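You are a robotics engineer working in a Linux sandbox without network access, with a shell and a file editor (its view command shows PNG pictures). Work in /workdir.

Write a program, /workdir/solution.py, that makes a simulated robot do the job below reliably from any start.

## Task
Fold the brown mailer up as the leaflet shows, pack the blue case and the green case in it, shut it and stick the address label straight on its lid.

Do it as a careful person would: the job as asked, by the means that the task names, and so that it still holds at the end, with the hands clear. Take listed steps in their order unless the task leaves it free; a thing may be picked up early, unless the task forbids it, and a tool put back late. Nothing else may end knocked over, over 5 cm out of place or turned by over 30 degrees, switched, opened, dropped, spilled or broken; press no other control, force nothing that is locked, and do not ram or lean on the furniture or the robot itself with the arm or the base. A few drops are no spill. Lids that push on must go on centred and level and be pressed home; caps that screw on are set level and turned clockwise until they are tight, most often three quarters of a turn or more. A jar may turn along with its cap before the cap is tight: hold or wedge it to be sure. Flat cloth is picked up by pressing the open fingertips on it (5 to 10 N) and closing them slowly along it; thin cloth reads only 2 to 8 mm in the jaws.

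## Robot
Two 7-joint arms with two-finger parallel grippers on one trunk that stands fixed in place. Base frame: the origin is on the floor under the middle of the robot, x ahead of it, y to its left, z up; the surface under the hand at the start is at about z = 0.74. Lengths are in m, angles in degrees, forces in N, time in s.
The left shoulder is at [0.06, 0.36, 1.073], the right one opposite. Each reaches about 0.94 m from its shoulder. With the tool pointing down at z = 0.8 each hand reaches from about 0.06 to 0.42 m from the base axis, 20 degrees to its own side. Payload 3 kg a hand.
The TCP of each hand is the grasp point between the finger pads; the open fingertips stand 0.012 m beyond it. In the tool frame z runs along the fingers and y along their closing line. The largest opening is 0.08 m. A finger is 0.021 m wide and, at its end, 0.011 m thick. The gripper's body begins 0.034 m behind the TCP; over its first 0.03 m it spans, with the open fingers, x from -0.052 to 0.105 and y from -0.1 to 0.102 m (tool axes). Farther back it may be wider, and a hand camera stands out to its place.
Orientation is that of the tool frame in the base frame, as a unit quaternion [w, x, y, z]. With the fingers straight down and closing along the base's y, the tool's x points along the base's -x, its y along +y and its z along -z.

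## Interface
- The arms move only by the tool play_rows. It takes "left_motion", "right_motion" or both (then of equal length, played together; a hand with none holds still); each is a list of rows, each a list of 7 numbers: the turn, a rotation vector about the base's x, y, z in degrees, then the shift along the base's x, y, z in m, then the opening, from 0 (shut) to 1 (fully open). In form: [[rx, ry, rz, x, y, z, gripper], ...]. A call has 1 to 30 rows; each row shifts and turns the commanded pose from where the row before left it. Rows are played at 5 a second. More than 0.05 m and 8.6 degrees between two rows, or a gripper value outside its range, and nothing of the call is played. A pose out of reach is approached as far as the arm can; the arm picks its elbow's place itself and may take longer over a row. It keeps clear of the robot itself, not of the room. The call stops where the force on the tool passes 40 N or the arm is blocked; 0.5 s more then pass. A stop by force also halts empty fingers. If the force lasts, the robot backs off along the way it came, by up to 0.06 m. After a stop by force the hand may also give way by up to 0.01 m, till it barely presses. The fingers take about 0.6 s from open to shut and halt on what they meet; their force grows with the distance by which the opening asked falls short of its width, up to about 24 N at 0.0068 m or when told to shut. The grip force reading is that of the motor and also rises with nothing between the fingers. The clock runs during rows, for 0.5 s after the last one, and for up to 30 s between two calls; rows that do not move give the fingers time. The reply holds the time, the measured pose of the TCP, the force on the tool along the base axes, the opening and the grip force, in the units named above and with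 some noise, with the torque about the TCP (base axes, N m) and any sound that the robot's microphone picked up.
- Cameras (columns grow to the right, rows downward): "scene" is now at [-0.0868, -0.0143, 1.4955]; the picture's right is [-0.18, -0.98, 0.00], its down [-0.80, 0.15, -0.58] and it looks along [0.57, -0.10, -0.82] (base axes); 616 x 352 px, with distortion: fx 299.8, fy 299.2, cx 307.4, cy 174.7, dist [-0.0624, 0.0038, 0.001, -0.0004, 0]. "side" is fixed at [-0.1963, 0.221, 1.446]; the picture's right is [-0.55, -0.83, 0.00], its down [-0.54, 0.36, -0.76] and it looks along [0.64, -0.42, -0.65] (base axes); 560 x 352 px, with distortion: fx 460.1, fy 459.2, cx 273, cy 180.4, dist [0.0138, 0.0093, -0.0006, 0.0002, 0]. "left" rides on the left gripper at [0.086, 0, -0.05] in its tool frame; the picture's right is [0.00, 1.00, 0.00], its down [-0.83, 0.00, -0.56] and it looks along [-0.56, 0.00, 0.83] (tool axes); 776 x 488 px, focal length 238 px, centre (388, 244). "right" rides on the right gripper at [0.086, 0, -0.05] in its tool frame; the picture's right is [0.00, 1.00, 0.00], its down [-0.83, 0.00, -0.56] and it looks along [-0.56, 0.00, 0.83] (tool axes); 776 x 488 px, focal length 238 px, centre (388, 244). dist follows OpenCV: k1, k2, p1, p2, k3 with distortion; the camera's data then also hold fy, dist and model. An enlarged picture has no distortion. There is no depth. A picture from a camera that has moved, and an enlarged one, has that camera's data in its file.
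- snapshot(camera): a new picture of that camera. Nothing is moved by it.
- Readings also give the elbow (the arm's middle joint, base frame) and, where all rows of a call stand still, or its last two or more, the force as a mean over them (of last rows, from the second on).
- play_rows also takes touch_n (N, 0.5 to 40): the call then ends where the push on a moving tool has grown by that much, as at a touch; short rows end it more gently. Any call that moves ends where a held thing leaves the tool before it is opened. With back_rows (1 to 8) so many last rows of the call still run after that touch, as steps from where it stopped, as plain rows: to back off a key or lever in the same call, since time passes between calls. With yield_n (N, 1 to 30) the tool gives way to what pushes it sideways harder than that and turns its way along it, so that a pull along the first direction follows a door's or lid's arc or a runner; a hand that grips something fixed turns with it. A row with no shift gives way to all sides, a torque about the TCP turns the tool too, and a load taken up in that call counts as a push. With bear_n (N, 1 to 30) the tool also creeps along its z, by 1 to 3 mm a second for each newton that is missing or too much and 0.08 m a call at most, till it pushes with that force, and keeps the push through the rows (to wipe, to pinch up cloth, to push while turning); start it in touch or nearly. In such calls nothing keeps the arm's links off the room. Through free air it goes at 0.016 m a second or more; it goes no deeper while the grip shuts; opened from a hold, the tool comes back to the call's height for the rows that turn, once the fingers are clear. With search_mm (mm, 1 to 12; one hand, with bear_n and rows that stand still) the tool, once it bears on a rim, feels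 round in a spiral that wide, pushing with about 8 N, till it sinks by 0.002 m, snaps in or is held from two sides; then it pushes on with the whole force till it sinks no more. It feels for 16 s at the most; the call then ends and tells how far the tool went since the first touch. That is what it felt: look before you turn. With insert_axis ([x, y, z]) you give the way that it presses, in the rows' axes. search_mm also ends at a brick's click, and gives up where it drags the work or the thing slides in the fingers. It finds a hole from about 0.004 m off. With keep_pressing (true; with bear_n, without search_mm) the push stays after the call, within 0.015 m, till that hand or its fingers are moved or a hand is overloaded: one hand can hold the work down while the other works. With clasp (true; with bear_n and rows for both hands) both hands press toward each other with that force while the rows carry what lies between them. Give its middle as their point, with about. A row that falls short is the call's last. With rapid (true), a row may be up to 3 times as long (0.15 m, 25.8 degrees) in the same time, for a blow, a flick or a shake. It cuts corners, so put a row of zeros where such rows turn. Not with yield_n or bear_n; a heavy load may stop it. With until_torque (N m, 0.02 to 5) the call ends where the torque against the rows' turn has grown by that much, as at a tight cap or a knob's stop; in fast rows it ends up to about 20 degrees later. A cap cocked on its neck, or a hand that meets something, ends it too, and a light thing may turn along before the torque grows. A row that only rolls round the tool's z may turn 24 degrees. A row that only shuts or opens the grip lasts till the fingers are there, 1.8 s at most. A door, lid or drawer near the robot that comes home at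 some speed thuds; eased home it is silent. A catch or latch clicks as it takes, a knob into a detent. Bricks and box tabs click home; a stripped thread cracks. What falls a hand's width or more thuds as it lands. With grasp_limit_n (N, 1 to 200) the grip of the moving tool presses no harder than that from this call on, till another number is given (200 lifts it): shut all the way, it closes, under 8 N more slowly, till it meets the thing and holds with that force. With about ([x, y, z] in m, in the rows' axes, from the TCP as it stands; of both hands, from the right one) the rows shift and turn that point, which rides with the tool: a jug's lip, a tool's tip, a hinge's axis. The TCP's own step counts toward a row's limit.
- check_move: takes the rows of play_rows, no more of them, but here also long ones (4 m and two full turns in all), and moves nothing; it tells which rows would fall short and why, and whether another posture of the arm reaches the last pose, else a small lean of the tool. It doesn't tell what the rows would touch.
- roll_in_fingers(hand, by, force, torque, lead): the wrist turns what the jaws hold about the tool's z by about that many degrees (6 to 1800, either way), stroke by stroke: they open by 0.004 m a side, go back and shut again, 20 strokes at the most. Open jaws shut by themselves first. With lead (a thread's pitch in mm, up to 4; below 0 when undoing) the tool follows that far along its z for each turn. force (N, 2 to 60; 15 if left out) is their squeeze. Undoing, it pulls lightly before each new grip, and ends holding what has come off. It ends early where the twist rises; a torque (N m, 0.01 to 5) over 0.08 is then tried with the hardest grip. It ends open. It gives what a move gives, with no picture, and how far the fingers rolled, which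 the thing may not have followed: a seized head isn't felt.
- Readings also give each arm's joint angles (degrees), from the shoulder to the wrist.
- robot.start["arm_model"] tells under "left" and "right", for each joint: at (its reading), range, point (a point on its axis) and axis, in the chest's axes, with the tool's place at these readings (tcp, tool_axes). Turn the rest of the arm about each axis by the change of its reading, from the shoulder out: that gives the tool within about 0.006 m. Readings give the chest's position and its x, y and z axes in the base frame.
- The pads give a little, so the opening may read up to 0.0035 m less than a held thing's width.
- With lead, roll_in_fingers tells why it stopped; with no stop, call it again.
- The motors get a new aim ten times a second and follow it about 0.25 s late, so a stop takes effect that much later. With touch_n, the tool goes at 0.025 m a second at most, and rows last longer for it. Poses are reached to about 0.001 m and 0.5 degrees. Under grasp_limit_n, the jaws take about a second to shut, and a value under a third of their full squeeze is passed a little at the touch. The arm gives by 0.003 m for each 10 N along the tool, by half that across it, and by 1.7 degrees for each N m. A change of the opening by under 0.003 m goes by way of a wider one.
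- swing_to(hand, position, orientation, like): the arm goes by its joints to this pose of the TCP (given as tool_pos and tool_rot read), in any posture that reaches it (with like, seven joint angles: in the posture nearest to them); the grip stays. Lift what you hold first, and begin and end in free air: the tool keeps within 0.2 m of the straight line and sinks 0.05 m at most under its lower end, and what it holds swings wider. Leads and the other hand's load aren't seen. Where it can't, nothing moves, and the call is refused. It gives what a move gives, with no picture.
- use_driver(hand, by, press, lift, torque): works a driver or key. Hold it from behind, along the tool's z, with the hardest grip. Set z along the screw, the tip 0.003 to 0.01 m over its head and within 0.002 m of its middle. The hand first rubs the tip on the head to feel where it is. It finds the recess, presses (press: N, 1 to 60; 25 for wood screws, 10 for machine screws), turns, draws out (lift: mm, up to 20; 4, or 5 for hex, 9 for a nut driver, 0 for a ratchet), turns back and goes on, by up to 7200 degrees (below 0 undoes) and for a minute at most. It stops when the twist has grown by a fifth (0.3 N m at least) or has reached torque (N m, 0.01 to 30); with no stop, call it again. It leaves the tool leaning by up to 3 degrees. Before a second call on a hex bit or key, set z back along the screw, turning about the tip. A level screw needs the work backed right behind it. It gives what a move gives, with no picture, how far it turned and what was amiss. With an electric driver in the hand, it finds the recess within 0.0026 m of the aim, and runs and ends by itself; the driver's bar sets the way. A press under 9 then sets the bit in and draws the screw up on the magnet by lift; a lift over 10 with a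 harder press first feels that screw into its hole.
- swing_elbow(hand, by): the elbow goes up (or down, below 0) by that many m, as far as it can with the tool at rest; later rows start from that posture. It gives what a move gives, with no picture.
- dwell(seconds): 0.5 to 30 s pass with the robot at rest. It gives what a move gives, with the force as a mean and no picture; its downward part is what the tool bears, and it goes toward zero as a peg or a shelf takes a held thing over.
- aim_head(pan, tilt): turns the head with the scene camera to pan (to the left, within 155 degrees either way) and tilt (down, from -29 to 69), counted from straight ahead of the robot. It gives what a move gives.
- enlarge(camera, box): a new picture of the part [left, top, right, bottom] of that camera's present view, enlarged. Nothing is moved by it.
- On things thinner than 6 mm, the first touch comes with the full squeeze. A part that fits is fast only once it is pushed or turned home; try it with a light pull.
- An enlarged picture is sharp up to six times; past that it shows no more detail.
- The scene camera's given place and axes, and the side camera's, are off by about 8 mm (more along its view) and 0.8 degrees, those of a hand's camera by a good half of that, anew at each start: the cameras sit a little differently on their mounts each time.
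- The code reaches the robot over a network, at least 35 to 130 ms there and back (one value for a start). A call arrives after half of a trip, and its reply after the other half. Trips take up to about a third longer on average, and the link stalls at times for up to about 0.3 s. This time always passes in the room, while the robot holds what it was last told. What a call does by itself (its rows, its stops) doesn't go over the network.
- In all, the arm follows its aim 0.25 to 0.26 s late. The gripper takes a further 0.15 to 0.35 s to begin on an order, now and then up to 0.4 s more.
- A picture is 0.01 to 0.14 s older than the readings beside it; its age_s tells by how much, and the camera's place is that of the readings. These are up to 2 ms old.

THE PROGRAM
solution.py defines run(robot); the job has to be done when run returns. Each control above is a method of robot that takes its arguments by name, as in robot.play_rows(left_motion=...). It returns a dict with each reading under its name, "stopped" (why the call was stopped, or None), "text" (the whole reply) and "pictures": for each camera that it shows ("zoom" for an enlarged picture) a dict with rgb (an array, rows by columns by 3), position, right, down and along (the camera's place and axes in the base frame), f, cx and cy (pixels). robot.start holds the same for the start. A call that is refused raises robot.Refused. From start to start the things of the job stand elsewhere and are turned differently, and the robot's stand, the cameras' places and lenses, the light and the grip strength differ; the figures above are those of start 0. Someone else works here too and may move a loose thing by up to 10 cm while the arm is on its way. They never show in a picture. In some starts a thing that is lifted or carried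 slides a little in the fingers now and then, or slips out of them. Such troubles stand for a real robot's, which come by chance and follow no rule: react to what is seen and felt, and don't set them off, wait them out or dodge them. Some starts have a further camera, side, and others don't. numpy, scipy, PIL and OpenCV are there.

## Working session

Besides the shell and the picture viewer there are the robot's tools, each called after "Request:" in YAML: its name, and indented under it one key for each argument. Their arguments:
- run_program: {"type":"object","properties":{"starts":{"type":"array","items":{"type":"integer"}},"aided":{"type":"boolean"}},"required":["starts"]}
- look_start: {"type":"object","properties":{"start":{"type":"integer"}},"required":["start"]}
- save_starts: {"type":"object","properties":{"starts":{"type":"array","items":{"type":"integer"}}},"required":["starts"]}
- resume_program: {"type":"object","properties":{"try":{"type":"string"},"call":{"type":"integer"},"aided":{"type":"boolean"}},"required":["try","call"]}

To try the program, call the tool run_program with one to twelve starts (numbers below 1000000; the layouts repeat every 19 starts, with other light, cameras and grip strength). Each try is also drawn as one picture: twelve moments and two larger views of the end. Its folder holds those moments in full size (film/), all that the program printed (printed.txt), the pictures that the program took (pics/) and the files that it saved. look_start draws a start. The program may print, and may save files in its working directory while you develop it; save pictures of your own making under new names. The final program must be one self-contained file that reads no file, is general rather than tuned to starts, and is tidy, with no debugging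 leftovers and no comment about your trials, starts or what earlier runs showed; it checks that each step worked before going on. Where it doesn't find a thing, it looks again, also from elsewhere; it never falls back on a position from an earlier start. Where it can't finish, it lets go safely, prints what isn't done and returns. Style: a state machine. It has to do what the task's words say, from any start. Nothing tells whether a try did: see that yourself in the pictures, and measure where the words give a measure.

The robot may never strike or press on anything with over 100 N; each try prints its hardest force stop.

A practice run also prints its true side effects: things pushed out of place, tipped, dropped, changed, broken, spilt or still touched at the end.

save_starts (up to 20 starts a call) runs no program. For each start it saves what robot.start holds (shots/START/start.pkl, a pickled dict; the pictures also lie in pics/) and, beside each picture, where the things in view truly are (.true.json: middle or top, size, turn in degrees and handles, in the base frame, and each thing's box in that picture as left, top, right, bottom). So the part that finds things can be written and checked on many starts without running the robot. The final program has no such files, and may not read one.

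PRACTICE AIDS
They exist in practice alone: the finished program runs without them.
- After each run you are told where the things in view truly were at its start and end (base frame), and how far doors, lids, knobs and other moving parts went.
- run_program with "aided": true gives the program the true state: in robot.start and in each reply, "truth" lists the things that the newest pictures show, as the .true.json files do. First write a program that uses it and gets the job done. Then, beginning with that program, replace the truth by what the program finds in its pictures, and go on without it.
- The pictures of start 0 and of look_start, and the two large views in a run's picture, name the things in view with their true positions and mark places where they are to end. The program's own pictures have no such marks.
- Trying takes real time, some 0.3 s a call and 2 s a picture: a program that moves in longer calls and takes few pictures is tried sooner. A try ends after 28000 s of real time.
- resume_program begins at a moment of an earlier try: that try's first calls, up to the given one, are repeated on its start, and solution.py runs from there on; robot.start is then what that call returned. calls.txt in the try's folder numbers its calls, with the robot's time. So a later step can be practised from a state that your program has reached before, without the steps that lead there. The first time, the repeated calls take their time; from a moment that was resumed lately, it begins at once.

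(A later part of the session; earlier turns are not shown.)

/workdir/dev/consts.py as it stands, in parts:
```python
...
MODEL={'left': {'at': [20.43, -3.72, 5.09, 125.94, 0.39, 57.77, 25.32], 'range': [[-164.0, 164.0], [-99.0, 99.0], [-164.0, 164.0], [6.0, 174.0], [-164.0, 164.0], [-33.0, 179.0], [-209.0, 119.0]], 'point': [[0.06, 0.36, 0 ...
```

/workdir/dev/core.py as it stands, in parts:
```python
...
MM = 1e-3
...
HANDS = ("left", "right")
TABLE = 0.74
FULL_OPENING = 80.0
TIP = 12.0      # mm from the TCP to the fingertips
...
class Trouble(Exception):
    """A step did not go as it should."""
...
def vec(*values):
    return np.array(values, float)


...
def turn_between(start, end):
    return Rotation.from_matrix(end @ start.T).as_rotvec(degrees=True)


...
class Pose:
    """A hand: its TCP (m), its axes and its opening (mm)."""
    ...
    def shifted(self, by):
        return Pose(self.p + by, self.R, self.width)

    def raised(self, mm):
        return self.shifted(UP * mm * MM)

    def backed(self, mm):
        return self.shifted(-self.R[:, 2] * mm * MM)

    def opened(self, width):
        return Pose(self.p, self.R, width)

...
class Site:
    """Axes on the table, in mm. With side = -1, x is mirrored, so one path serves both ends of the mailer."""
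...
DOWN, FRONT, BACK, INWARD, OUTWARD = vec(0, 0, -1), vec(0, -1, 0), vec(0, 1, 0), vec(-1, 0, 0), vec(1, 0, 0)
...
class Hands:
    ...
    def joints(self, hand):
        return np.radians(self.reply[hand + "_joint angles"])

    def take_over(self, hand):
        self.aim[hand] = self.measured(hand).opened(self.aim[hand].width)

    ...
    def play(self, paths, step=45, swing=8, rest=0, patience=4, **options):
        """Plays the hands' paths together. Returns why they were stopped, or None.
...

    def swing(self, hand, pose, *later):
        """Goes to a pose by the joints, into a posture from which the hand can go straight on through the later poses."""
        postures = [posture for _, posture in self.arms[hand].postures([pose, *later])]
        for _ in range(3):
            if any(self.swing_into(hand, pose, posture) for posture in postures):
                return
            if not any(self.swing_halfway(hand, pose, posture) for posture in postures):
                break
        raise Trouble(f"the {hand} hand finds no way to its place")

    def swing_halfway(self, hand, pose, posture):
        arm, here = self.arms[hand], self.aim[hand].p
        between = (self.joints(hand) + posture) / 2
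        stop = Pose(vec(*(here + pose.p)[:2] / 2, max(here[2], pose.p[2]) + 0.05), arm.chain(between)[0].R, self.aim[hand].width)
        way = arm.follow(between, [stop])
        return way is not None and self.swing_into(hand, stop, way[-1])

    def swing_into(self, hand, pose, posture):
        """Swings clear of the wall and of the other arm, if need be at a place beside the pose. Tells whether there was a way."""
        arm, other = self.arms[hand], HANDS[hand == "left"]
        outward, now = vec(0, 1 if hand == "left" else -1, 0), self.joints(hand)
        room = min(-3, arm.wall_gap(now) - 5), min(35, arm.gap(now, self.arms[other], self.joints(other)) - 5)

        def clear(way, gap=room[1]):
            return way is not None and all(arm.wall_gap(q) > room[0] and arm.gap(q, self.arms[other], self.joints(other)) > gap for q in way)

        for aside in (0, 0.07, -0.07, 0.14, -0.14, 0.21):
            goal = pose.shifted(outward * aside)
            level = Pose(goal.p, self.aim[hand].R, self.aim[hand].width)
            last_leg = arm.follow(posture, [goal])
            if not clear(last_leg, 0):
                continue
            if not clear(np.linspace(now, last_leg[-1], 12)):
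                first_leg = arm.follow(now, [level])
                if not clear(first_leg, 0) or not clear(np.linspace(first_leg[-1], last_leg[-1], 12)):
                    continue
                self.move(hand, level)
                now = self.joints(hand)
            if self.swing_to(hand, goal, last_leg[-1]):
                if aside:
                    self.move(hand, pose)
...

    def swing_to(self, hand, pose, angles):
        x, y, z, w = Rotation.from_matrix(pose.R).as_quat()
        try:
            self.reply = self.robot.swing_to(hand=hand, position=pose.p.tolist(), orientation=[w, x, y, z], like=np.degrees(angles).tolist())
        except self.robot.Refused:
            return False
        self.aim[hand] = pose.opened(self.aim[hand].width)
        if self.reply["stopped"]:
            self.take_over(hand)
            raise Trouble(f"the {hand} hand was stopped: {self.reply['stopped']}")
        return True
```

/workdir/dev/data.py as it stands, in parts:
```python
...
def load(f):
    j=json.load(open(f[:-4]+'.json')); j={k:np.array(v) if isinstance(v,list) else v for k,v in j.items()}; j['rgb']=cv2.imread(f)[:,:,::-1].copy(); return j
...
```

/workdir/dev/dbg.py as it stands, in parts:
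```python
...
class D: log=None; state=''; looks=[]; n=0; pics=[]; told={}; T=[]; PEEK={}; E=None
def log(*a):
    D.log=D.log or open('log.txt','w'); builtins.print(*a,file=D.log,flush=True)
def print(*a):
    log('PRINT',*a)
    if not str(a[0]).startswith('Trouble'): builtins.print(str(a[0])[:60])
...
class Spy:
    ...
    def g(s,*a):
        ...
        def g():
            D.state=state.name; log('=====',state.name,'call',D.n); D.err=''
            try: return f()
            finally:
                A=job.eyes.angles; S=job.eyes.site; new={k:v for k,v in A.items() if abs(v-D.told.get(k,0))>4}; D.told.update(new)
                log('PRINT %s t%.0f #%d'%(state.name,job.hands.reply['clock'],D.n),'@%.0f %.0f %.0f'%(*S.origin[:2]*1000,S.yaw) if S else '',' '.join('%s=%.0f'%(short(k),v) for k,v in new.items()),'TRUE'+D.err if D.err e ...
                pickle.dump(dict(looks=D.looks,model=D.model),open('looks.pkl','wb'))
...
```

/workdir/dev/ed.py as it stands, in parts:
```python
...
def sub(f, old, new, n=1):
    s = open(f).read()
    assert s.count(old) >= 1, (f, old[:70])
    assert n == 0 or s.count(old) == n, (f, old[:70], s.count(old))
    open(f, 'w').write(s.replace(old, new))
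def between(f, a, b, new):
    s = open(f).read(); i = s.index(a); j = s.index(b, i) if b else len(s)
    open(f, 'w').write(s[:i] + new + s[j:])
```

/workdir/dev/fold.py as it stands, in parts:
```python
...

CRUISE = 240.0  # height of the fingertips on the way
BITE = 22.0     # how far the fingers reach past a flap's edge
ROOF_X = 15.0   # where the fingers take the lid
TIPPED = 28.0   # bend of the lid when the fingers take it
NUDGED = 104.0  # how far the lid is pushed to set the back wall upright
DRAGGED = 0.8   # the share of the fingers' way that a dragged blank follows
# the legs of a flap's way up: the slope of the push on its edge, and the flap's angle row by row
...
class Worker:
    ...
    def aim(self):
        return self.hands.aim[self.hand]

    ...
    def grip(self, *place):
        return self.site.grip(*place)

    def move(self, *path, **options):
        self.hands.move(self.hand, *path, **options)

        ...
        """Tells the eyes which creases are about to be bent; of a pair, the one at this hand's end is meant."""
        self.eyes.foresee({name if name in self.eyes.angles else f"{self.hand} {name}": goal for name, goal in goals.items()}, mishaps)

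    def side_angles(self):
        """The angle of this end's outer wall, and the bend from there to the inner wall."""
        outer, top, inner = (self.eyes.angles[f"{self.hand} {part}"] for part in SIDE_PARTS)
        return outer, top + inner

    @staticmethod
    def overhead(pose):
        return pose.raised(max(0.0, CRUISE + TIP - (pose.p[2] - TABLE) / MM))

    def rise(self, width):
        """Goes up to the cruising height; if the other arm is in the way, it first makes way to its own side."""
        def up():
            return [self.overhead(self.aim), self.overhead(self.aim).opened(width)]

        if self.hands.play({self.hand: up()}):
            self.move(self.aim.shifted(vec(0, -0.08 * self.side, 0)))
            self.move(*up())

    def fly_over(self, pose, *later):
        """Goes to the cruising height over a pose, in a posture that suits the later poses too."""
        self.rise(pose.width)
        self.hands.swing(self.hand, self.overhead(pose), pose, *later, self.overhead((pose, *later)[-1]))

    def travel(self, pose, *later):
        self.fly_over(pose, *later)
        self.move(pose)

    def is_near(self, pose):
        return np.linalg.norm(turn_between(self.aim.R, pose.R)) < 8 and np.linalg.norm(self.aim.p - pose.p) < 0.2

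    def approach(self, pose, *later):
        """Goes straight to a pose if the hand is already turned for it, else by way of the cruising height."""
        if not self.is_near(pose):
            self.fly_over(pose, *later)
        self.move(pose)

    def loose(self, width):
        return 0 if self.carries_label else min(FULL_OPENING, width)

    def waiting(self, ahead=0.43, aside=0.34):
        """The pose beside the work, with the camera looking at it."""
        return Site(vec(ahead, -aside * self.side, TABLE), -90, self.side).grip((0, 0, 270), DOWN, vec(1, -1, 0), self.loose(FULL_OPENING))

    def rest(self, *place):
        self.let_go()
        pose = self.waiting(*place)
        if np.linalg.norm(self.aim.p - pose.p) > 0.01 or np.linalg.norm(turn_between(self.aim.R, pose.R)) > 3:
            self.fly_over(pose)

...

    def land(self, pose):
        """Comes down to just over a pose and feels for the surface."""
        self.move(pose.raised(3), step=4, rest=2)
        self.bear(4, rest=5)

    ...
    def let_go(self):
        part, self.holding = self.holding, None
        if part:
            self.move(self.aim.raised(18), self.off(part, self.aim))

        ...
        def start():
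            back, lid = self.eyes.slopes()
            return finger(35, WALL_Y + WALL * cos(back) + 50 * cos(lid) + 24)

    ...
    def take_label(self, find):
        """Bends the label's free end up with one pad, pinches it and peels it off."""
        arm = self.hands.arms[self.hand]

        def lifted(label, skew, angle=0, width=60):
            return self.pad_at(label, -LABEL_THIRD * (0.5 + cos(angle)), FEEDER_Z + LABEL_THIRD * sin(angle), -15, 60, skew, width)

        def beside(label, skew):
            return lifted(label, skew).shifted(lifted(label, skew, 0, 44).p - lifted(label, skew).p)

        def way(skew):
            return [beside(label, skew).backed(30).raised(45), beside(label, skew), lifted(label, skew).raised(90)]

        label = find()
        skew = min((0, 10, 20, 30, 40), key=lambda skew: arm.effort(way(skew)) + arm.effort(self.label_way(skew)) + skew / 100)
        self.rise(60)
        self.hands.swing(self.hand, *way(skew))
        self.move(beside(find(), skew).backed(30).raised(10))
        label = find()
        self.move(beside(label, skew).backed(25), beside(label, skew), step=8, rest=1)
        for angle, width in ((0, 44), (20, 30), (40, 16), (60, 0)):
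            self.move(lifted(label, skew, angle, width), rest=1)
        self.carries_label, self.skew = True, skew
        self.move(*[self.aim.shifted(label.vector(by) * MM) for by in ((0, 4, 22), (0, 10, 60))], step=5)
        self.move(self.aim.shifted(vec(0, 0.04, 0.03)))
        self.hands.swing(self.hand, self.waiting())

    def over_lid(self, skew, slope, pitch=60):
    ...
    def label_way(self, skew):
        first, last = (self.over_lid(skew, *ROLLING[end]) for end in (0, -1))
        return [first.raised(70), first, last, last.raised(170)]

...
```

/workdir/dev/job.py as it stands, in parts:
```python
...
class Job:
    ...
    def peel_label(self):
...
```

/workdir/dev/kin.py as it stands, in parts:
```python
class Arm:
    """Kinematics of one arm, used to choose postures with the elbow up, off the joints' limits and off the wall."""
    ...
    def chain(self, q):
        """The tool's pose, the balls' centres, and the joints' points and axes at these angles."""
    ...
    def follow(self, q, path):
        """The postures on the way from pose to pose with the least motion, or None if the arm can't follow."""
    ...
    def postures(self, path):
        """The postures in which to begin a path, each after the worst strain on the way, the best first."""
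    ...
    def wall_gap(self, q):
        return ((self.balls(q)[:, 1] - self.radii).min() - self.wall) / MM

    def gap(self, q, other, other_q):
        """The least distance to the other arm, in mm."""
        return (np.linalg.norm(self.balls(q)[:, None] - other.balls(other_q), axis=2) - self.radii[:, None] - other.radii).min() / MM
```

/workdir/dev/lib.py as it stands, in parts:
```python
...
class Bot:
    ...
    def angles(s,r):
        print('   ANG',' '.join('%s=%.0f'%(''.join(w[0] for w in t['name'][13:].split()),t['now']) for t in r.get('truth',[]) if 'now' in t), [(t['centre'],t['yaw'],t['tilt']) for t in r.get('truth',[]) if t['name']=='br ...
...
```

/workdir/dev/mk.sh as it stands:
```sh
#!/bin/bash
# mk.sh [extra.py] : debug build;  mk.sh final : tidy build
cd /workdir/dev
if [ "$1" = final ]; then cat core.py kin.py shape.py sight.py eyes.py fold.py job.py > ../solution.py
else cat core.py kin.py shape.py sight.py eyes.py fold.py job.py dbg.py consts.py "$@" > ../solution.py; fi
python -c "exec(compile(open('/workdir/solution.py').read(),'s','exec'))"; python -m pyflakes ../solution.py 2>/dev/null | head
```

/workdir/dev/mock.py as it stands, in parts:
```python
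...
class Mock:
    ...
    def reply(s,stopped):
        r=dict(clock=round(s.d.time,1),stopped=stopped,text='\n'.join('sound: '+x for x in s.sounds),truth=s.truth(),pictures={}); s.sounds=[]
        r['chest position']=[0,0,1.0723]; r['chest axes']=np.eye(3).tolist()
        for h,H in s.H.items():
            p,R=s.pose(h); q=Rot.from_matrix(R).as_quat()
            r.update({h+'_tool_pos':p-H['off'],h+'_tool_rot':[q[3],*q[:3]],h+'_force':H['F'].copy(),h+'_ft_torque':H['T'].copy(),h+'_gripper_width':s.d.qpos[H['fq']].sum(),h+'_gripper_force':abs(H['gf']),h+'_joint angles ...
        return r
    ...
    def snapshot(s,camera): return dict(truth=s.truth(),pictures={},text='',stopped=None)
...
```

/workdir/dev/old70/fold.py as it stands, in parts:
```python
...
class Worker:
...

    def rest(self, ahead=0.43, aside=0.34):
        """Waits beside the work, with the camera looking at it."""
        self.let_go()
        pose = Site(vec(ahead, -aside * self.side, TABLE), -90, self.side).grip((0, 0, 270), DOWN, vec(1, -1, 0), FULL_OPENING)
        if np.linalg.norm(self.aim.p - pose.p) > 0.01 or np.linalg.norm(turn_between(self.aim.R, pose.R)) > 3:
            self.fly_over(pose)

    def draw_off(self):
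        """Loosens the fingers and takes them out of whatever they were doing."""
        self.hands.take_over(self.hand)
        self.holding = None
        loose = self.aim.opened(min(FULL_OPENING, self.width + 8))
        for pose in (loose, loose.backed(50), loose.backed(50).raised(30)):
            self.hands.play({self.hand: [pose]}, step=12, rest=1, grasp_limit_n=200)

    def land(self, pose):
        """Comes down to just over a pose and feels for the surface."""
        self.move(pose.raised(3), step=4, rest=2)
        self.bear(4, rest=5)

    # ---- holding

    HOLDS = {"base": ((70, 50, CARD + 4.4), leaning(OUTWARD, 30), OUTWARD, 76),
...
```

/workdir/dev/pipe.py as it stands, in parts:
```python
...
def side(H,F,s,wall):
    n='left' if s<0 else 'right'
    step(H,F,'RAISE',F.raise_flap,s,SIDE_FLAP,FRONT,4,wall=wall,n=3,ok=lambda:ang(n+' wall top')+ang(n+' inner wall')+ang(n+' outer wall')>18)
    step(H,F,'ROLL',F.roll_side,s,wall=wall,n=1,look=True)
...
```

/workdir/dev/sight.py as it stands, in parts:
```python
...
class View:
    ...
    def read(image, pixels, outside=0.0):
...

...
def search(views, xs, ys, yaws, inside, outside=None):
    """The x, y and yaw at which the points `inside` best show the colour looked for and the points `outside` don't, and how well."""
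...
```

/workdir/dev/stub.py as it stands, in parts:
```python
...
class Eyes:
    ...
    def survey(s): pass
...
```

```bash
cd /workdir/dev; cat > s3.py <<'EOF'
import pickle,re
for f in('core.py','kin.py','consts.py'): exec(open(f).read())
st=pickle.load(open('/workdir/shots/9/start.pkl','rb')); A=Arm('right',MODEL['right'],st)
R0=[-6,-28,9,154,5,54,-46]
P={100:[24.9,-16.8,-28.2,160.3,125.4,-5.4,-60.1],102:[-43.4,-12.6,40,154.6,161.1,-.5,-87.9],106:[8,5.2,-1.9,143.3,92.6,-2.3,-15.2],111:[11.2,-4.6,-.5,152.9,105.6,.2,-33.1],101:[-12,34,15,101,-52,28,-200],104:[0,1,-4,147,-68,22,-182],105:[-3,12,6,133,-62,18,-182]}
ref=[(R0,P[k]) for k in(100,102,106,111)]+[(P[101],[-81,-31,118,135,41,9,96]),(P[101],[-60,-29,91,134,31,22,101]),(P[101],[-104,-35,119,99,35,88,95]),(P[104],[125,38,-83,152,50,12,91]),(P[104],[141,45,-108,151,40,29,94]),(P[104],[102,27,-82,121,22,82,92]),(P[105],[113,31,-70,141,42,9,100]),(P[105],[-67,-32,110,141,45,10,98]),(P[105],[134,35,-97,139,37,25,102]),([103,45,-82,113,28,91,89],R0),([135,51,-97,139,43,36,100],R0),([133,50,-95,136,42,36,101],R0)]
acc=[];prev=None
for l in open('/workdir/runs/076_start110/log.txt'):
    if 'REFUSED' in l or not re.match(r'\d+ t',l): continue
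    m=re.search(r' R p.* q\[([-\d ]+)\]',l); q=m and list(map(int,m[1].split()))
    if q and prev and (' go:' in l or 'swing_into:253' in l) and int(l.split()[0])>25: acc.append((prev,q))
    prev=q if q and ' L p' not in l else None
def ang(a,b): return np.degrees(np.arccos(np.clip(a@b,-1,1)))
def met(a,b):
    a,b=np.radians(a),np.radians(b); T=np.linspace(0,1,25); Ps=[A.chain(a+(b-a)*t)[0] for t in T]; g=[p.R[2] for p in Ps]; z=[p.R[:,2] for p in Ps]; d=Ps[-1].p-Ps[0].p
    dev=max(np.linalg.norm(p.p-Ps[0].p-d*np.clip((p.p-Ps[0].p)@d/(d@d),0,1)) for p in Ps); dev2=max(np.linalg.norm(p.p-Ps[0].p-d*t) for p,t in zip(Ps,T)); sink=min(Ps[0].p[2],Ps[-1].p[2])-min(p.p[2] for p in Ps)
    e=ang(g[0],g[-1]); tz=[ang(v,DOWN) for v in z]
    return [dev*1000,dev2*1000,sink*1000,e,max(ang(x,g[0]) for x in g)-e,max(min(ang(x,g[0]),ang(x,g[-1])) for x in g),max(ang(x,g[0])+ang(x,g[-1]) for x in g)-e,max(tz)-max(tz[0],tz[-1]),max(tz)]
print('dev dev2 sink e over0 nearest detour tiltover tiltmax')
seen=set()
for n,S in(('REF',ref),('ok',acc)):
    for a,b in S:
        k=tuple(np.round(np.r_[a,b]/12))
        if k in seen: continue
        seen.add(k); print(n,' '.join('%4.0f'%v for v in met(a,b)),'|',' '.join('%d'%v for v in a) if abs(np.array(a)-R0).max()>5 else 'rest','>',' '.join('%d'%v for v in b) if abs(np.array(b)-R0).max()>5 else 'rest')
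EOF
python s3.py | head -70
```

```text
dev dev2 sink e over0 nearest detour tiltover tiltmax
REF   78  110    0   32   13   21   33   13   45 | rest > 24 -16 -28 160 125 -5 -60
REF   94  108    0   36   11   20   28   11   47 | rest > -43 -12 40 154 161 0 -87
REF   85   85    0   32    3   19   12    3   35 | rest > 8 5 -1 143 92 -2 -15
REF   84   85    0   32    5   20   16    5   37 | rest > 11 -4 0 152 105 0 -33
REF  268  275    0    0   71   71  142   13   43 | -12 34 15 101 -52 28 -200 > -81 -31 118 135 41 9 96
REF  170  189    0    1   65   65  130    7   37 | -12 34 15 101 -52 28 -200 > -60 -29 91 134 31 22 101
REF  299  299    0   52    4   36   25    0   30 | -12 34 15 101 -52 28 -200 > -104 -35 119 99 35 88 95
REF  116  117  106    1   47   48   96    0   31 | 0 1 -4 147 -68 22 -182 > 125 38 -83 152 50 12 91
REF  132  165  101    1   57   58  116    0   31 | 0 1 -4 147 -68 22 -182 > 141 45 -108 151 40 29 94
REF   28  105   23   52    9   46   43    1   31 | 0 1 -4 147 -68 22 -182 > 102 27 -82 121 22 82 92
REF   77   79   73    1   47   48   95    0   30 | -3 12 6 133 -62 18 -182 > 113 31 -70 141 42 9 100
REF  164  171    0    1   64   65  129    7   36 | -3 12 6 133 -62 18 -182 > -67 -32 110 141 45 10 98
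REF  101  122   68    1   52   53  105    0   30 | -3 12 6 133 -62 18 -182 > 134 35 -97 139 37 25 102
REF  102  103   85   31   25   36   56    6   36 | 103 45 -82 113 28 91 89 > rest
REF  201  208  197   32   15   20   32    0   32 | 135 51 -97 139 43 36 100 > rest
REF  192  200  190   32   14   19   29    0   31 | 133 50 -95 136 42 36 101 > rest
ok  158  165  123   31    0   18   25    0   32 | rest > 124 46 -81 146 50 20 99
ok  157  165  122   31   10   17   24    0   32 | 124 46 -81 146 50 20 99 > rest
ok   90   90    0   31    0   24   19    0   32 | rest > -56 -46 99 146 50 20 98
ok   87   87    0   31    3   24   19    0   32 | -56 -46 99 146 50 20 98 > rest
ok   66   67   56   24    6   30   46    6   30 | rest > 97 30 -77 115 26 85 96
ok   66   67   55   24   19   30   45    6   30 | 97 30 -77 115 26 85 96 > rest
ok   74   80    0   24    0   12    1    0   24 | rest > -82 -34 101 115 29 86 93
ok   72   77    0   24    0   12    1    0   24 | -82 -34 101 115 29 86 93 > rest
ok   44   45    0   30    0   23   19    0   30 | rest > -13 34 16 101 -53 28 -199
ok   84   99   74    0   50   50   99    0   30 | -13 34 16 101 -53 28 -199 > 98 30 -62 135 39 9 98
ok   67   72   45   30    0   15    1    0   30 | 98 30 -62 135 39 9 98 > rest
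ok   98   98   55    1   55   56  112    0   30 | -12 34 15 101 -52 28 -200 > 120 29 -89 134 31 22 101
ok  125  126  121   31    0   15    4    0   30 | 120 29 -89 134 31 22 101 > rest
ok   47   80   26   52    0   32   14    0   30 | -12 34 15 101 -52 28 -200 > 71 31 -54 99 31 86 98
ok   33   35   12   22   14   25   35    4   25 | 71 31 -54 99 31 86 98 > rest
ok   45   45    0   30    6   22   19    0   30 | -12 34 15 101 -52 28 -200 > rest
ok   65   71   42   30    0   15    1    0   30 | rest > 98 30 -61 136 38 8 98
ok   81   82    0   30    0   27   30    0   30 | rest > -81 -31 118 135 41 9 96
ok   79   80    0   29    9   27   29    0   30 | -81 -31 118 135 41 9 96 > rest
ok   33   35   12   22    4   26   36    4   26 | rest > 71 31 -54 99 31 86 98
ok  100  103    0   22    0   11    1    0   22 | rest > -104 -35 119 99 35 88 95
ok   98  101    0   22    0   11    1    0   22 | -104 -35 119 99 35 88 95 > rest
ok  216  218  162   36    0   25   48    0   36 | rest > 128 65 -83 143 55 35 99
ok  215  217  161   36   24   25   48    0   36 | 128 65 -83 143 55 35 99 > rest
ok  130  130    0   35    0   25   17    0   35 | rest > -52 -64 97 143 54 35 100
ok  128  128    0   36    1   25   17    0   35 | -52 -64 97 143 54 35 100 > rest
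ok  102  103   85   31    5   36   56    6   36 | rest > 103 45 -82 113 28 91 89
ok  107  110    0   29    0   14    1    0   30 | rest > -77 -48 96 112 30 92 87
ok  114  117    0   30    0   15    1    0   30 | -77 -48 96 112 30 92 87 > rest
ok   34   36    0   31    0   26   26    0   31 | rest > 0 1 -5 147 -69 22 -181
ok  117  132    0    0   61   62  123    1   32 | 0 1 -5 147 -69 22 -181 > -55 -38 97 152 50 12 91
ok   64   64    0   31    3   23   17    0   31 | -55 -38 97 152 50 12 91 > rest
ok   77   94    0    1   60   61  121    0   31 | 0 1 -4 147 -68 22 -182 > -39 -45 72 151 40 29 94
ok   39   42    0   31    2   22   15    0   31 | -39 -45 72 151 40 29 94 > rest
ok  135  142    0   52    6   48   45    2   33 | -2 1 -2 147 -69 22 -181 > -78 -30 96 121 24 83 90
ok   52   57    0   25    0   13    2    0   25 | -78 -30 96 121 24 83 90 > rest
ok  138  155  111   32    0   17   16    0   31 | rest > 125 38 -83 152 50 12 91
ok  138  154  111   32    5   17   16    0   31 | 125 38 -83 152 50 12 91 > rest
ok   64   65    0   32    0   24   18    0   31 | rest > -55 -38 97 152 50 12 91
ok   72   72   60   25    6   31   46    6   30 | rest > 102 27 -82 121 22 82 92
ok   72   72   60   25   19   30   45    6   30 | 102 27 -82 121 22 82 92 > rest
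ok   53   58    0   25    0   13    2    0   25 | rest > -78 -30 96 121 24 83 90
ok   45   45    0   30    0   24   23    0   30 | rest > -3 12 6 133 -62 18 -182
ok  111  123    0    1   63   63  126    4   34 | -3 12 6 133 -62 18 -182 > -46 -35 83 139 37 25 102
ok   56   56    0   30    5   23   21    0   30 | -46 -35 83 139 37 25 102 > rest
ok   30  114   21   52    0   34   17    0   30 | -3 12 6 133 -62 18 -182 > 88 29 -66 109 34 84 98
ok   44   45   30   23   16   29   40    6   29 | 88 29 -66 109 34 84 98 > rest
ok  188  194    0   52    1   37   26    1   31 | -4 12 6 133 -62 18 -183 > -91 -31 112 108 36 85 97
ok   76   81    0   22    0   10    0    0   22 | -91 -31 112 108 36 85 97 > rest
ok   89   95   66   30    0   14    3    0   30 | rest > 113 31 -70 141 42 9 100
ok   89   95   65   30    0   14    4    0   30 | 113 31 -70 141 42 9 100 > rest
ok   75   75    0   29    0   25   26    0   29 | rest > -67 -32 110 141 45 10 98
ok   74   74    0   29    7   25   26    0   29 | -67 -32 110 141 45 10 98 > restException ignored on flushing sys.stdout:
BrokenPipeError: [Errno 32] Broken pipe
```

```bash
cd /workdir; for f in runs/070_start*/log.txt runs/077_start*/log.txt; do a=$(grep -m1 -E "leant|hardest press" $f | cut -c1-60); [ -n "$a" ] && echo "$f $a"; done; echo; grep -E "rise:(1039|1040|1065|1066)" runs/070_start*/log.txt runs/077_start*/log.txt | cut -c1-140; echo; grep -E "^[0-9]+ t[0-9]+ rise.*(reach|stopped)" runs/070_start*/log.txt runs/077_start*/log.txt | sed 's/ F\[.*out of reach, approached as far as the arm can//' | cut -c1-200; echo; grep -h "PRINT Trouble" runs/077_start*/log.txt | cut -c1-150 | sort | uniq -c | sort -rn
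```

```text
runs/070_start104/log.txt 934 t1229 take_label:1564<stick_label:2003 L p[-486 -35 281.
runs/070_start109/log.txt 152 t226 approach:1058<raise_flap:1163 L p[-38 220 61.0] F[-
runs/077_start119/log.txt 823 t1030 draw_off:1105<recover:1788 L p[-443 -34 362.1] F[0
runs/077_start121/log.txt 817 t1049 draw_off:1105<recover:1788 L p[-433 -15 362.5] F[0

runs/070_start104/log.txt:944 t1242 rise:1039<fly_over:1044 L p[-487 -34 283.7] F[0 0 0] w79.5 q[ -7 -28  10 154   6  54 -47] R p[289 -168 1
runs/070_start104/log.txt:954 t1253 rise:1039<fly_over:1044 L p[-486 -34 281.9] F[0 0 0] w79.5 q[ -8 -28  11 154   6  54 -47] R p[285 -178 2
runs/077_start121/log.txt:821 t1055 rise:1065<fly_over:1070 L p[-432 -15 282.0] F[0 0 1] w80.1 q[ -6 -28   9 154   6  54 -46] R p[359 -123 2

runs/070_start104/log.txt:943 t1241 rise:1038<fly_over:1044 L p[-487 -34 283.7] F[0 0 0] w79.5 q[ -7 -28  10 154   6  54 -47] R p[288 -169 188.2] F[0 0 2] w67.6 q[  15  -27  -57  163 -162  -16 -181] r
runs/070_start104/log.txt:944 t1242 rise:1039<fly_over:1044 L p[-487 -34 283.7] F[0 0 0] w79.5 q[ -7 -28  10 154   6  54 -47] R p[289 -168 189.5] F[0 0 0] w79.2 q[  15  -27  -57  163 -162  -16 -181] r
runs/070_start104/log.txt:953 t1252 rise:1038<fly_over:1044 L p[-486 -34 281.9] F[1 0 1] w79.5 q[ -8 -28  11 154   6  54 -47] R p[285 -179 209.0] F[-1  0  0] w79.2 q[   5  -29  -47  163 -163  -21 -178
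runs/070_start104/log.txt:954 t1253 rise:1039<fly_over:1044 L p[-486 -34 281.9] F[0 0 0] w79.5 q[ -8 -28  11 154   6  54 -47] R p[285 -178 209.3] F[0 0 0] w79.2 q[   5  -29  -47  163 -163  -21 -178] r
runs/077_start121/log.txt:820 t1053 rise:1064<fly_over:1070 L p[-433 -15 282.0] F[ 0  0 -1] w80.1 q[ -6 -28   9 154   6  54 -47] R p[340 -121 238.3] F[0 0 1] w0.4 q[ 40 -31 -40 157 127 -23 -65] right 
runs/077_start121/log.txt:821 t1055 rise:1065<fly_over:1070 L p[-432 -15 282.0] F[0 0 1] w80.1 q[ -6 -28   9 154   6  54 -46] R p[359 -123 237.7] F[ 0 -1  1] w0.4 q[ 39 -31 -44 156 130 -23 -72] right 

     19 PRINT Trouble peeling the label off: the right hand finds no way to its place
      2 PRINT Trouble clearing the cases off the work place: the left hand was stopped: stopped in row 1 (left hand): the force on the tool passed its limit a
      2 PRINT Trouble clearing the cases off the work place: the case is not between the fingers
      1 PRINT Trouble sticking the label on: the right hand was stopped: stopped in row 5 (right hand): the force on the tool passed its limit at 40 N (the re
      1 PRINT Trouble sticking the label on: the label is not in sight
      1 PRINT Trouble raising the tuck flap: the right hand was stopped: stopped in row 1 (left hand): the arm was blocked (hand on something outside); the co
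      1 PRINT Trouble raising the front wall: the front wall stands at only 16 degrees
      1 PRINT Trouble raising the front wall: the front wall stands at only 15 degrees
      1 PRINT Trouble raising the front wall: the front wall stands at only 0 degrees
      1 PRINT Trouble peeling the label off: the right hand was stopped: stopped in row 2 (right hand): the arm was blocked (forearm on something outside); th
      1 PRINT Trouble packing the cases: the left hand was stopped: stopped in row 7 (left hand): the held thing left the tool; the commanded pose is now the 
      1 PRINT Trouble packing the cases: the left hand was stopped: stopped in row 4 (left hand): the held thing left the tool; the commanded pose is now the 
      1 PRINT Trouble packing the cases: the left hand was stopped: stopped in row 3 (left hand): the held thing left the tool; the commanded pose is now the 
      1 PRINT Trouble packing the cases: the left hand was stopped: stopped in row 21 (left hand): the held thing left the tool; the commanded pose is now the
      1 PRINT Trouble folding the lid's left wing: the left lid wing stands at only 84 degrees
      1 PRINT Trouble drawing the blank's front wall over the bench's edge: the right and left hand was stopped: stopped in row 5 (right hand): the force on t
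      1 PRINT Trouble clearing the cases off the work place: the left hand was stopped: stopped in row 11 (left hand): the held thing left the tool; the comma
      1 PRINT Trouble clearing the cases off the work place: the left hand was stopped: stopped in row 10 (left hand): the held thing left the tool; the comma
```

```bash
cd /workdir/dev; cat > /tmp/e.py <<'EOF'
from ed import *
between('core.py','    def swing(self, hand, pose, *later):','    def swing_to(self, hand, pose, angles):','''    def swing(self, hand, pose, *later):
        """Goes to a pose by the joints, into a posture from which the hand can go straight on through the later poses."""
        if not any(self.swing_into(hand, pose, posture) for _, posture in self.arms[hand].postures([pose, *later])):
            raise Trouble(f"the {hand} hand finds no way to its place")

    def swing_into(self, hand, pose, posture):
        """Swings clear of the wall and of the other arm, if need be at a place beside the pose. Tells whether there was a way."""
        arm, other = self.arms[hand], HANDS[hand == "left"]
        outward, now = vec(0, 1 if hand == "left" else -1, 0), self.joints(hand)
        room = min(-3, arm.wall_gap(now) - 5), min(35, arm.gap(now, self.arms[other], self.joints(other)) - 5)

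        def clear(way, gap=room[1]):
            return way is not None and all(arm.wall_gap(q) > room[0] and arm.gap(q, self.arms[other], self.joints(other)) > gap for q in way)

        for aside in (0, 0.07, -0.07, 0.14, -0.14, 0.21):
            goal, now = pose.shifted(outward * aside), self.joints(hand)
            level = Pose(goal.p, self.aim[hand].R, self.aim[hand].width)
            last_leg = arm.follow(posture, [goal])
            if not clear(last_leg, 0):
                continue
            if not clear(np.linspace(now, last_leg[-1], 12)):
                first_leg = arm.follow(now, [level])
                if not clear(first_leg, 0) or not clear(np.linspace(first_leg[-1], last_leg[-1], 12)):
                    continue
                self.move(hand, level)
            if self.swing_in_parts(hand, goal, last_leg[-1]):
                if aside:
                    self.move(hand, pose)
                return True
        return False

    def swing_in_parts(self, hand, pose, angles, halvings=4):
        """With a load, a long swing may be refused where its halves aren't. They are tried if the way doesn't dip."""
        if self.swing_to(hand, pose, angles):
            return True
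        way = np.linspace(self.joints(hand), angles, 9)
        poses = [self.arms[hand].chain(q)[0] for q in way]
        dip = min(poses[0].p[2], poses[-1].p[2]) - min(passed.p[2] for passed in poses)
        return halvings > 0 and dip < 20 * MM and all(
            self.swing_in_parts(hand, *stop, halvings - 1) for stop in ((poses[4], way[4]), (pose, angles)))

''')
sub('fold.py','''        self.move(self.aim.shifted(vec(0, 0.04, 0.03)))
        self.hands.swing(self.hand, self.waiting())
''','''        self.move(self.aim.shifted(vec(0, 0.04, 0.03)))
''')
between('fold.py','    def waiting(self, ahead=0.43, aside=0.34):','    def land(self, pose):','''    def rest(self, ahead=0.43, aside=0.34):
        """Waits beside the work, with the camera looking at it. Over the feeder, the wall leaves the arm no room to rise first."""
        self.let_go()
        pose = Site(vec(ahead, -aside * self.side, TABLE), -90, self.side).grip((0, 0, 270), DOWN, vec(1, -1, 0), self.loose(FULL_OPENING))
        if np.linalg.norm(self.aim.p - pose.p) < 0.01 and np.linalg.norm(turn_between(self.aim.R, pose.R)) < 3:
            return
        if self.carries_label:
            self.hands.swing(self.hand, pose)
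        else:
            self.fly_over(pose)

    def draw_off(self):
        """Loosens the fingers and, unless they are in free air, takes them out of whatever they were doing."""
        self.hands.take_over(self.hand)
        self.holding = None
        loose = self.aim.opened(self.loose(self.width + 8))
        free = (loose.p[2] - TABLE) / MM > (160 if self.carries_label else CRUISE)
        for pose in [loose] if free else [loose, loose.backed(50), loose.backed(50).raised(30)]:
            if "blocked" in (self.hands.play({self.hand: [pose]}, step=12, rest=1, grasp_limit_n=200) or ""):
                break

''')
EOF
PYTHONPATH=. python /tmp/e.py; cat ed.py; cat > e51.py <<'EOF'
def tweak(job):
    job.attempt=1; job.survey(); E=job.eyes; R=job.right; H=job.hands
    g=job.bench.ends['left']; E.site=Site(g.origin+vec(.012,0,0),-88); E.angles['back wall']=90
    job.peel_label(); print('peeled %d'%D.n)
    H.swing('right',*R.label_way(R.skew)); print('goal %d %s'%(D.n,np.degrees(H.joints('right')).round().astype(int)))
    job.robot.snapshot(camera='right'); job.robot.snapshot(camera='scene')
    return False
EOF
./mk.sh e51.py; sed -n '/def swing(self/,/def swing_into/p' core.py
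```

```text
import re
def sub(f, old, new, n=1):
    s = open(f).read()
    assert s.count(old) >= 1, (f, old[:70])
    assert n == 0 or s.count(old) == n, (f, old[:70], s.count(old))
    open(f, 'w').write(s.replace(old, new))
def between(f, a, b, new):
    s = open(f).read(); i = s.index(a); j = s.index(b, i) if b else len(s)
    open(f, 'w').write(s[:i] + new + s[j:])
    def swing(self, hand, pose, *later):
        """Goes to a pose by the joints, into a posture from which the hand can go straight on through the later poses."""
        if not any(self.swing_into(hand, pose, posture) for _, posture in self.arms[hand].postures([pose, *later])):
            raise Trouble(f"the {hand} hand finds no way to its place")

    def swing_into(self, hand, pose, posture):
```

```bash
cd /workdir/dev; cat > /tmp/e.py <<'EOF'
from ed import *
between('fold.py','    def rest(self, ahead=0.43, aside=0.34):','    def land(self, pose):','''    def rest(self, ahead=0.43, aside=0.34):
        """Waits beside the work, with the camera looking at it."""
        self.let_go()
        pose = Site(vec(ahead, -aside * self.side, TABLE), -90, self.side).grip((0, 0, 270), DOWN, vec(1, -1, 0), self.loose(FULL_OPENING))
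        if np.linalg.norm(self.aim.p - pose.p) > 0.01 or np.linalg.norm(turn_between(self.aim.R, pose.R)) > 3:
            self.fly_over(pose)

    def draw_off(self):
        """Loosens the fingers and, unless they are high enough, takes them out of whatever they were doing."""
        self.hands.take_over(self.hand)
        self.holding = None
        loose = self.aim.opened(self.loose(self.width + 8))
        high = (loose.p[2] - TABLE) / MM > self.headroom
        for pose in [loose] if high else [loose, loose.backed(50), loose.backed(50).raised(30)]:
            self.hands.play({self.hand: [pose]}, step=12, rest=1, grasp_limit_n=200)

''')
between('fold.py','    @staticmethod\n    def overhead(pose):','    def travel(self, pose, *later):','''    @staticmethod
    def overhead(pose, height=CRUISE):
        return pose.raised(max(0.0, height + TIP - (pose.p[2] - TABLE) / MM))

    def rise(self, width):
        """Goes up as far as there is headroom; if the other arm is in the way, it first makes way to its own side."""
        def go_up():
            top = self.overhead(self.aim, self.headroom)
            self.move(top, top.opened(width))

        try:
            go_up()
        except Trouble:
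            if "other arm" not in self.hands.reply["text"]:
                raise
            self.move(self.aim.shifted(vec(0, -0.08 * self.side, 0)))
            go_up()

    def fly_over(self, pose, *later):
        """Goes to the cruising height over a pose, in a posture that suits the later poses too."""
        self.rise(pose.width)
        self.hands.swing(self.hand, self.overhead(pose), pose, *later, self.overhead((pose, *later)[-1]))
        self.headroom = CRUISE

''')
sub('fold.py','''        self.holding = None
        self.carries_label, self.skew = False, 0
''','''        self.holding, self.headroom = None, CRUISE
        self.carries_label, self.skew = False, 0
''')
sub('fold.py','''        self.hands.swing(self.hand, *way(skew))
''','''        self.hands.swing(self.hand, *way(skew))
        self.headroom = BY_WALL
''')
sub('fold.py','''BITE = 22.0 ''','''BY_WALL = 135.0  # their height over the feeder, where more would bring the forearm against the wall
BITE = 22.0 ''')
s=open('fold.py').read()
for a,b in (("CRUISE = 240.0  #","CRUISE = 240.0   #"),("BITE = 22.0     #","BITE = 22.0      #"),("ROOF_X = 15.0   #","ROOF_X = 15.0    #"),("TIPPED = 28.0   #","TIPPED = 28.0    #"),("NUDGED = 104.0  #","NUDGED = 104.0   #"),("DRAGGED = 0.8   #","DRAGGED = 0.8    #")):
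    assert a in s,a; s=s.replace(a,b)
open('fold.py','w').write(s)
EOF
PYTHONPATH=. python /tmp/e.py; head -12 fold.py; ./mk.sh e51.py; grep -n "rise(" fold.py job.py
```

```text
# ---------------------------------------------------------------- the moves of one hand

CRUISE = 240.0   # height of the fingertips on the way
BY_WALL = 135.0  # their height over the feeder, where more would bring the forearm against the wall
BITE = 22.0      # how far the fingers reach past a flap's edge
ROOF_X = 15.0    # where the fingers take the lid
TIPPED = 28.0    # bend of the lid when the fingers take it
NUDGED = 104.0   # how far the lid is pushed to set the back wall upright
DRAGGED = 0.8    # the share of the fingers' way that a dragged blank follows
# the legs of a flap's way up: the slope of the push on its edge, and the flap's angle row by row
fold.py:66:    def rise(self, width):
fold.py:82:        self.rise(pose.width)
fold.py:605:        self.rise(60)
fold.py:667:            worker.rise(0)
```

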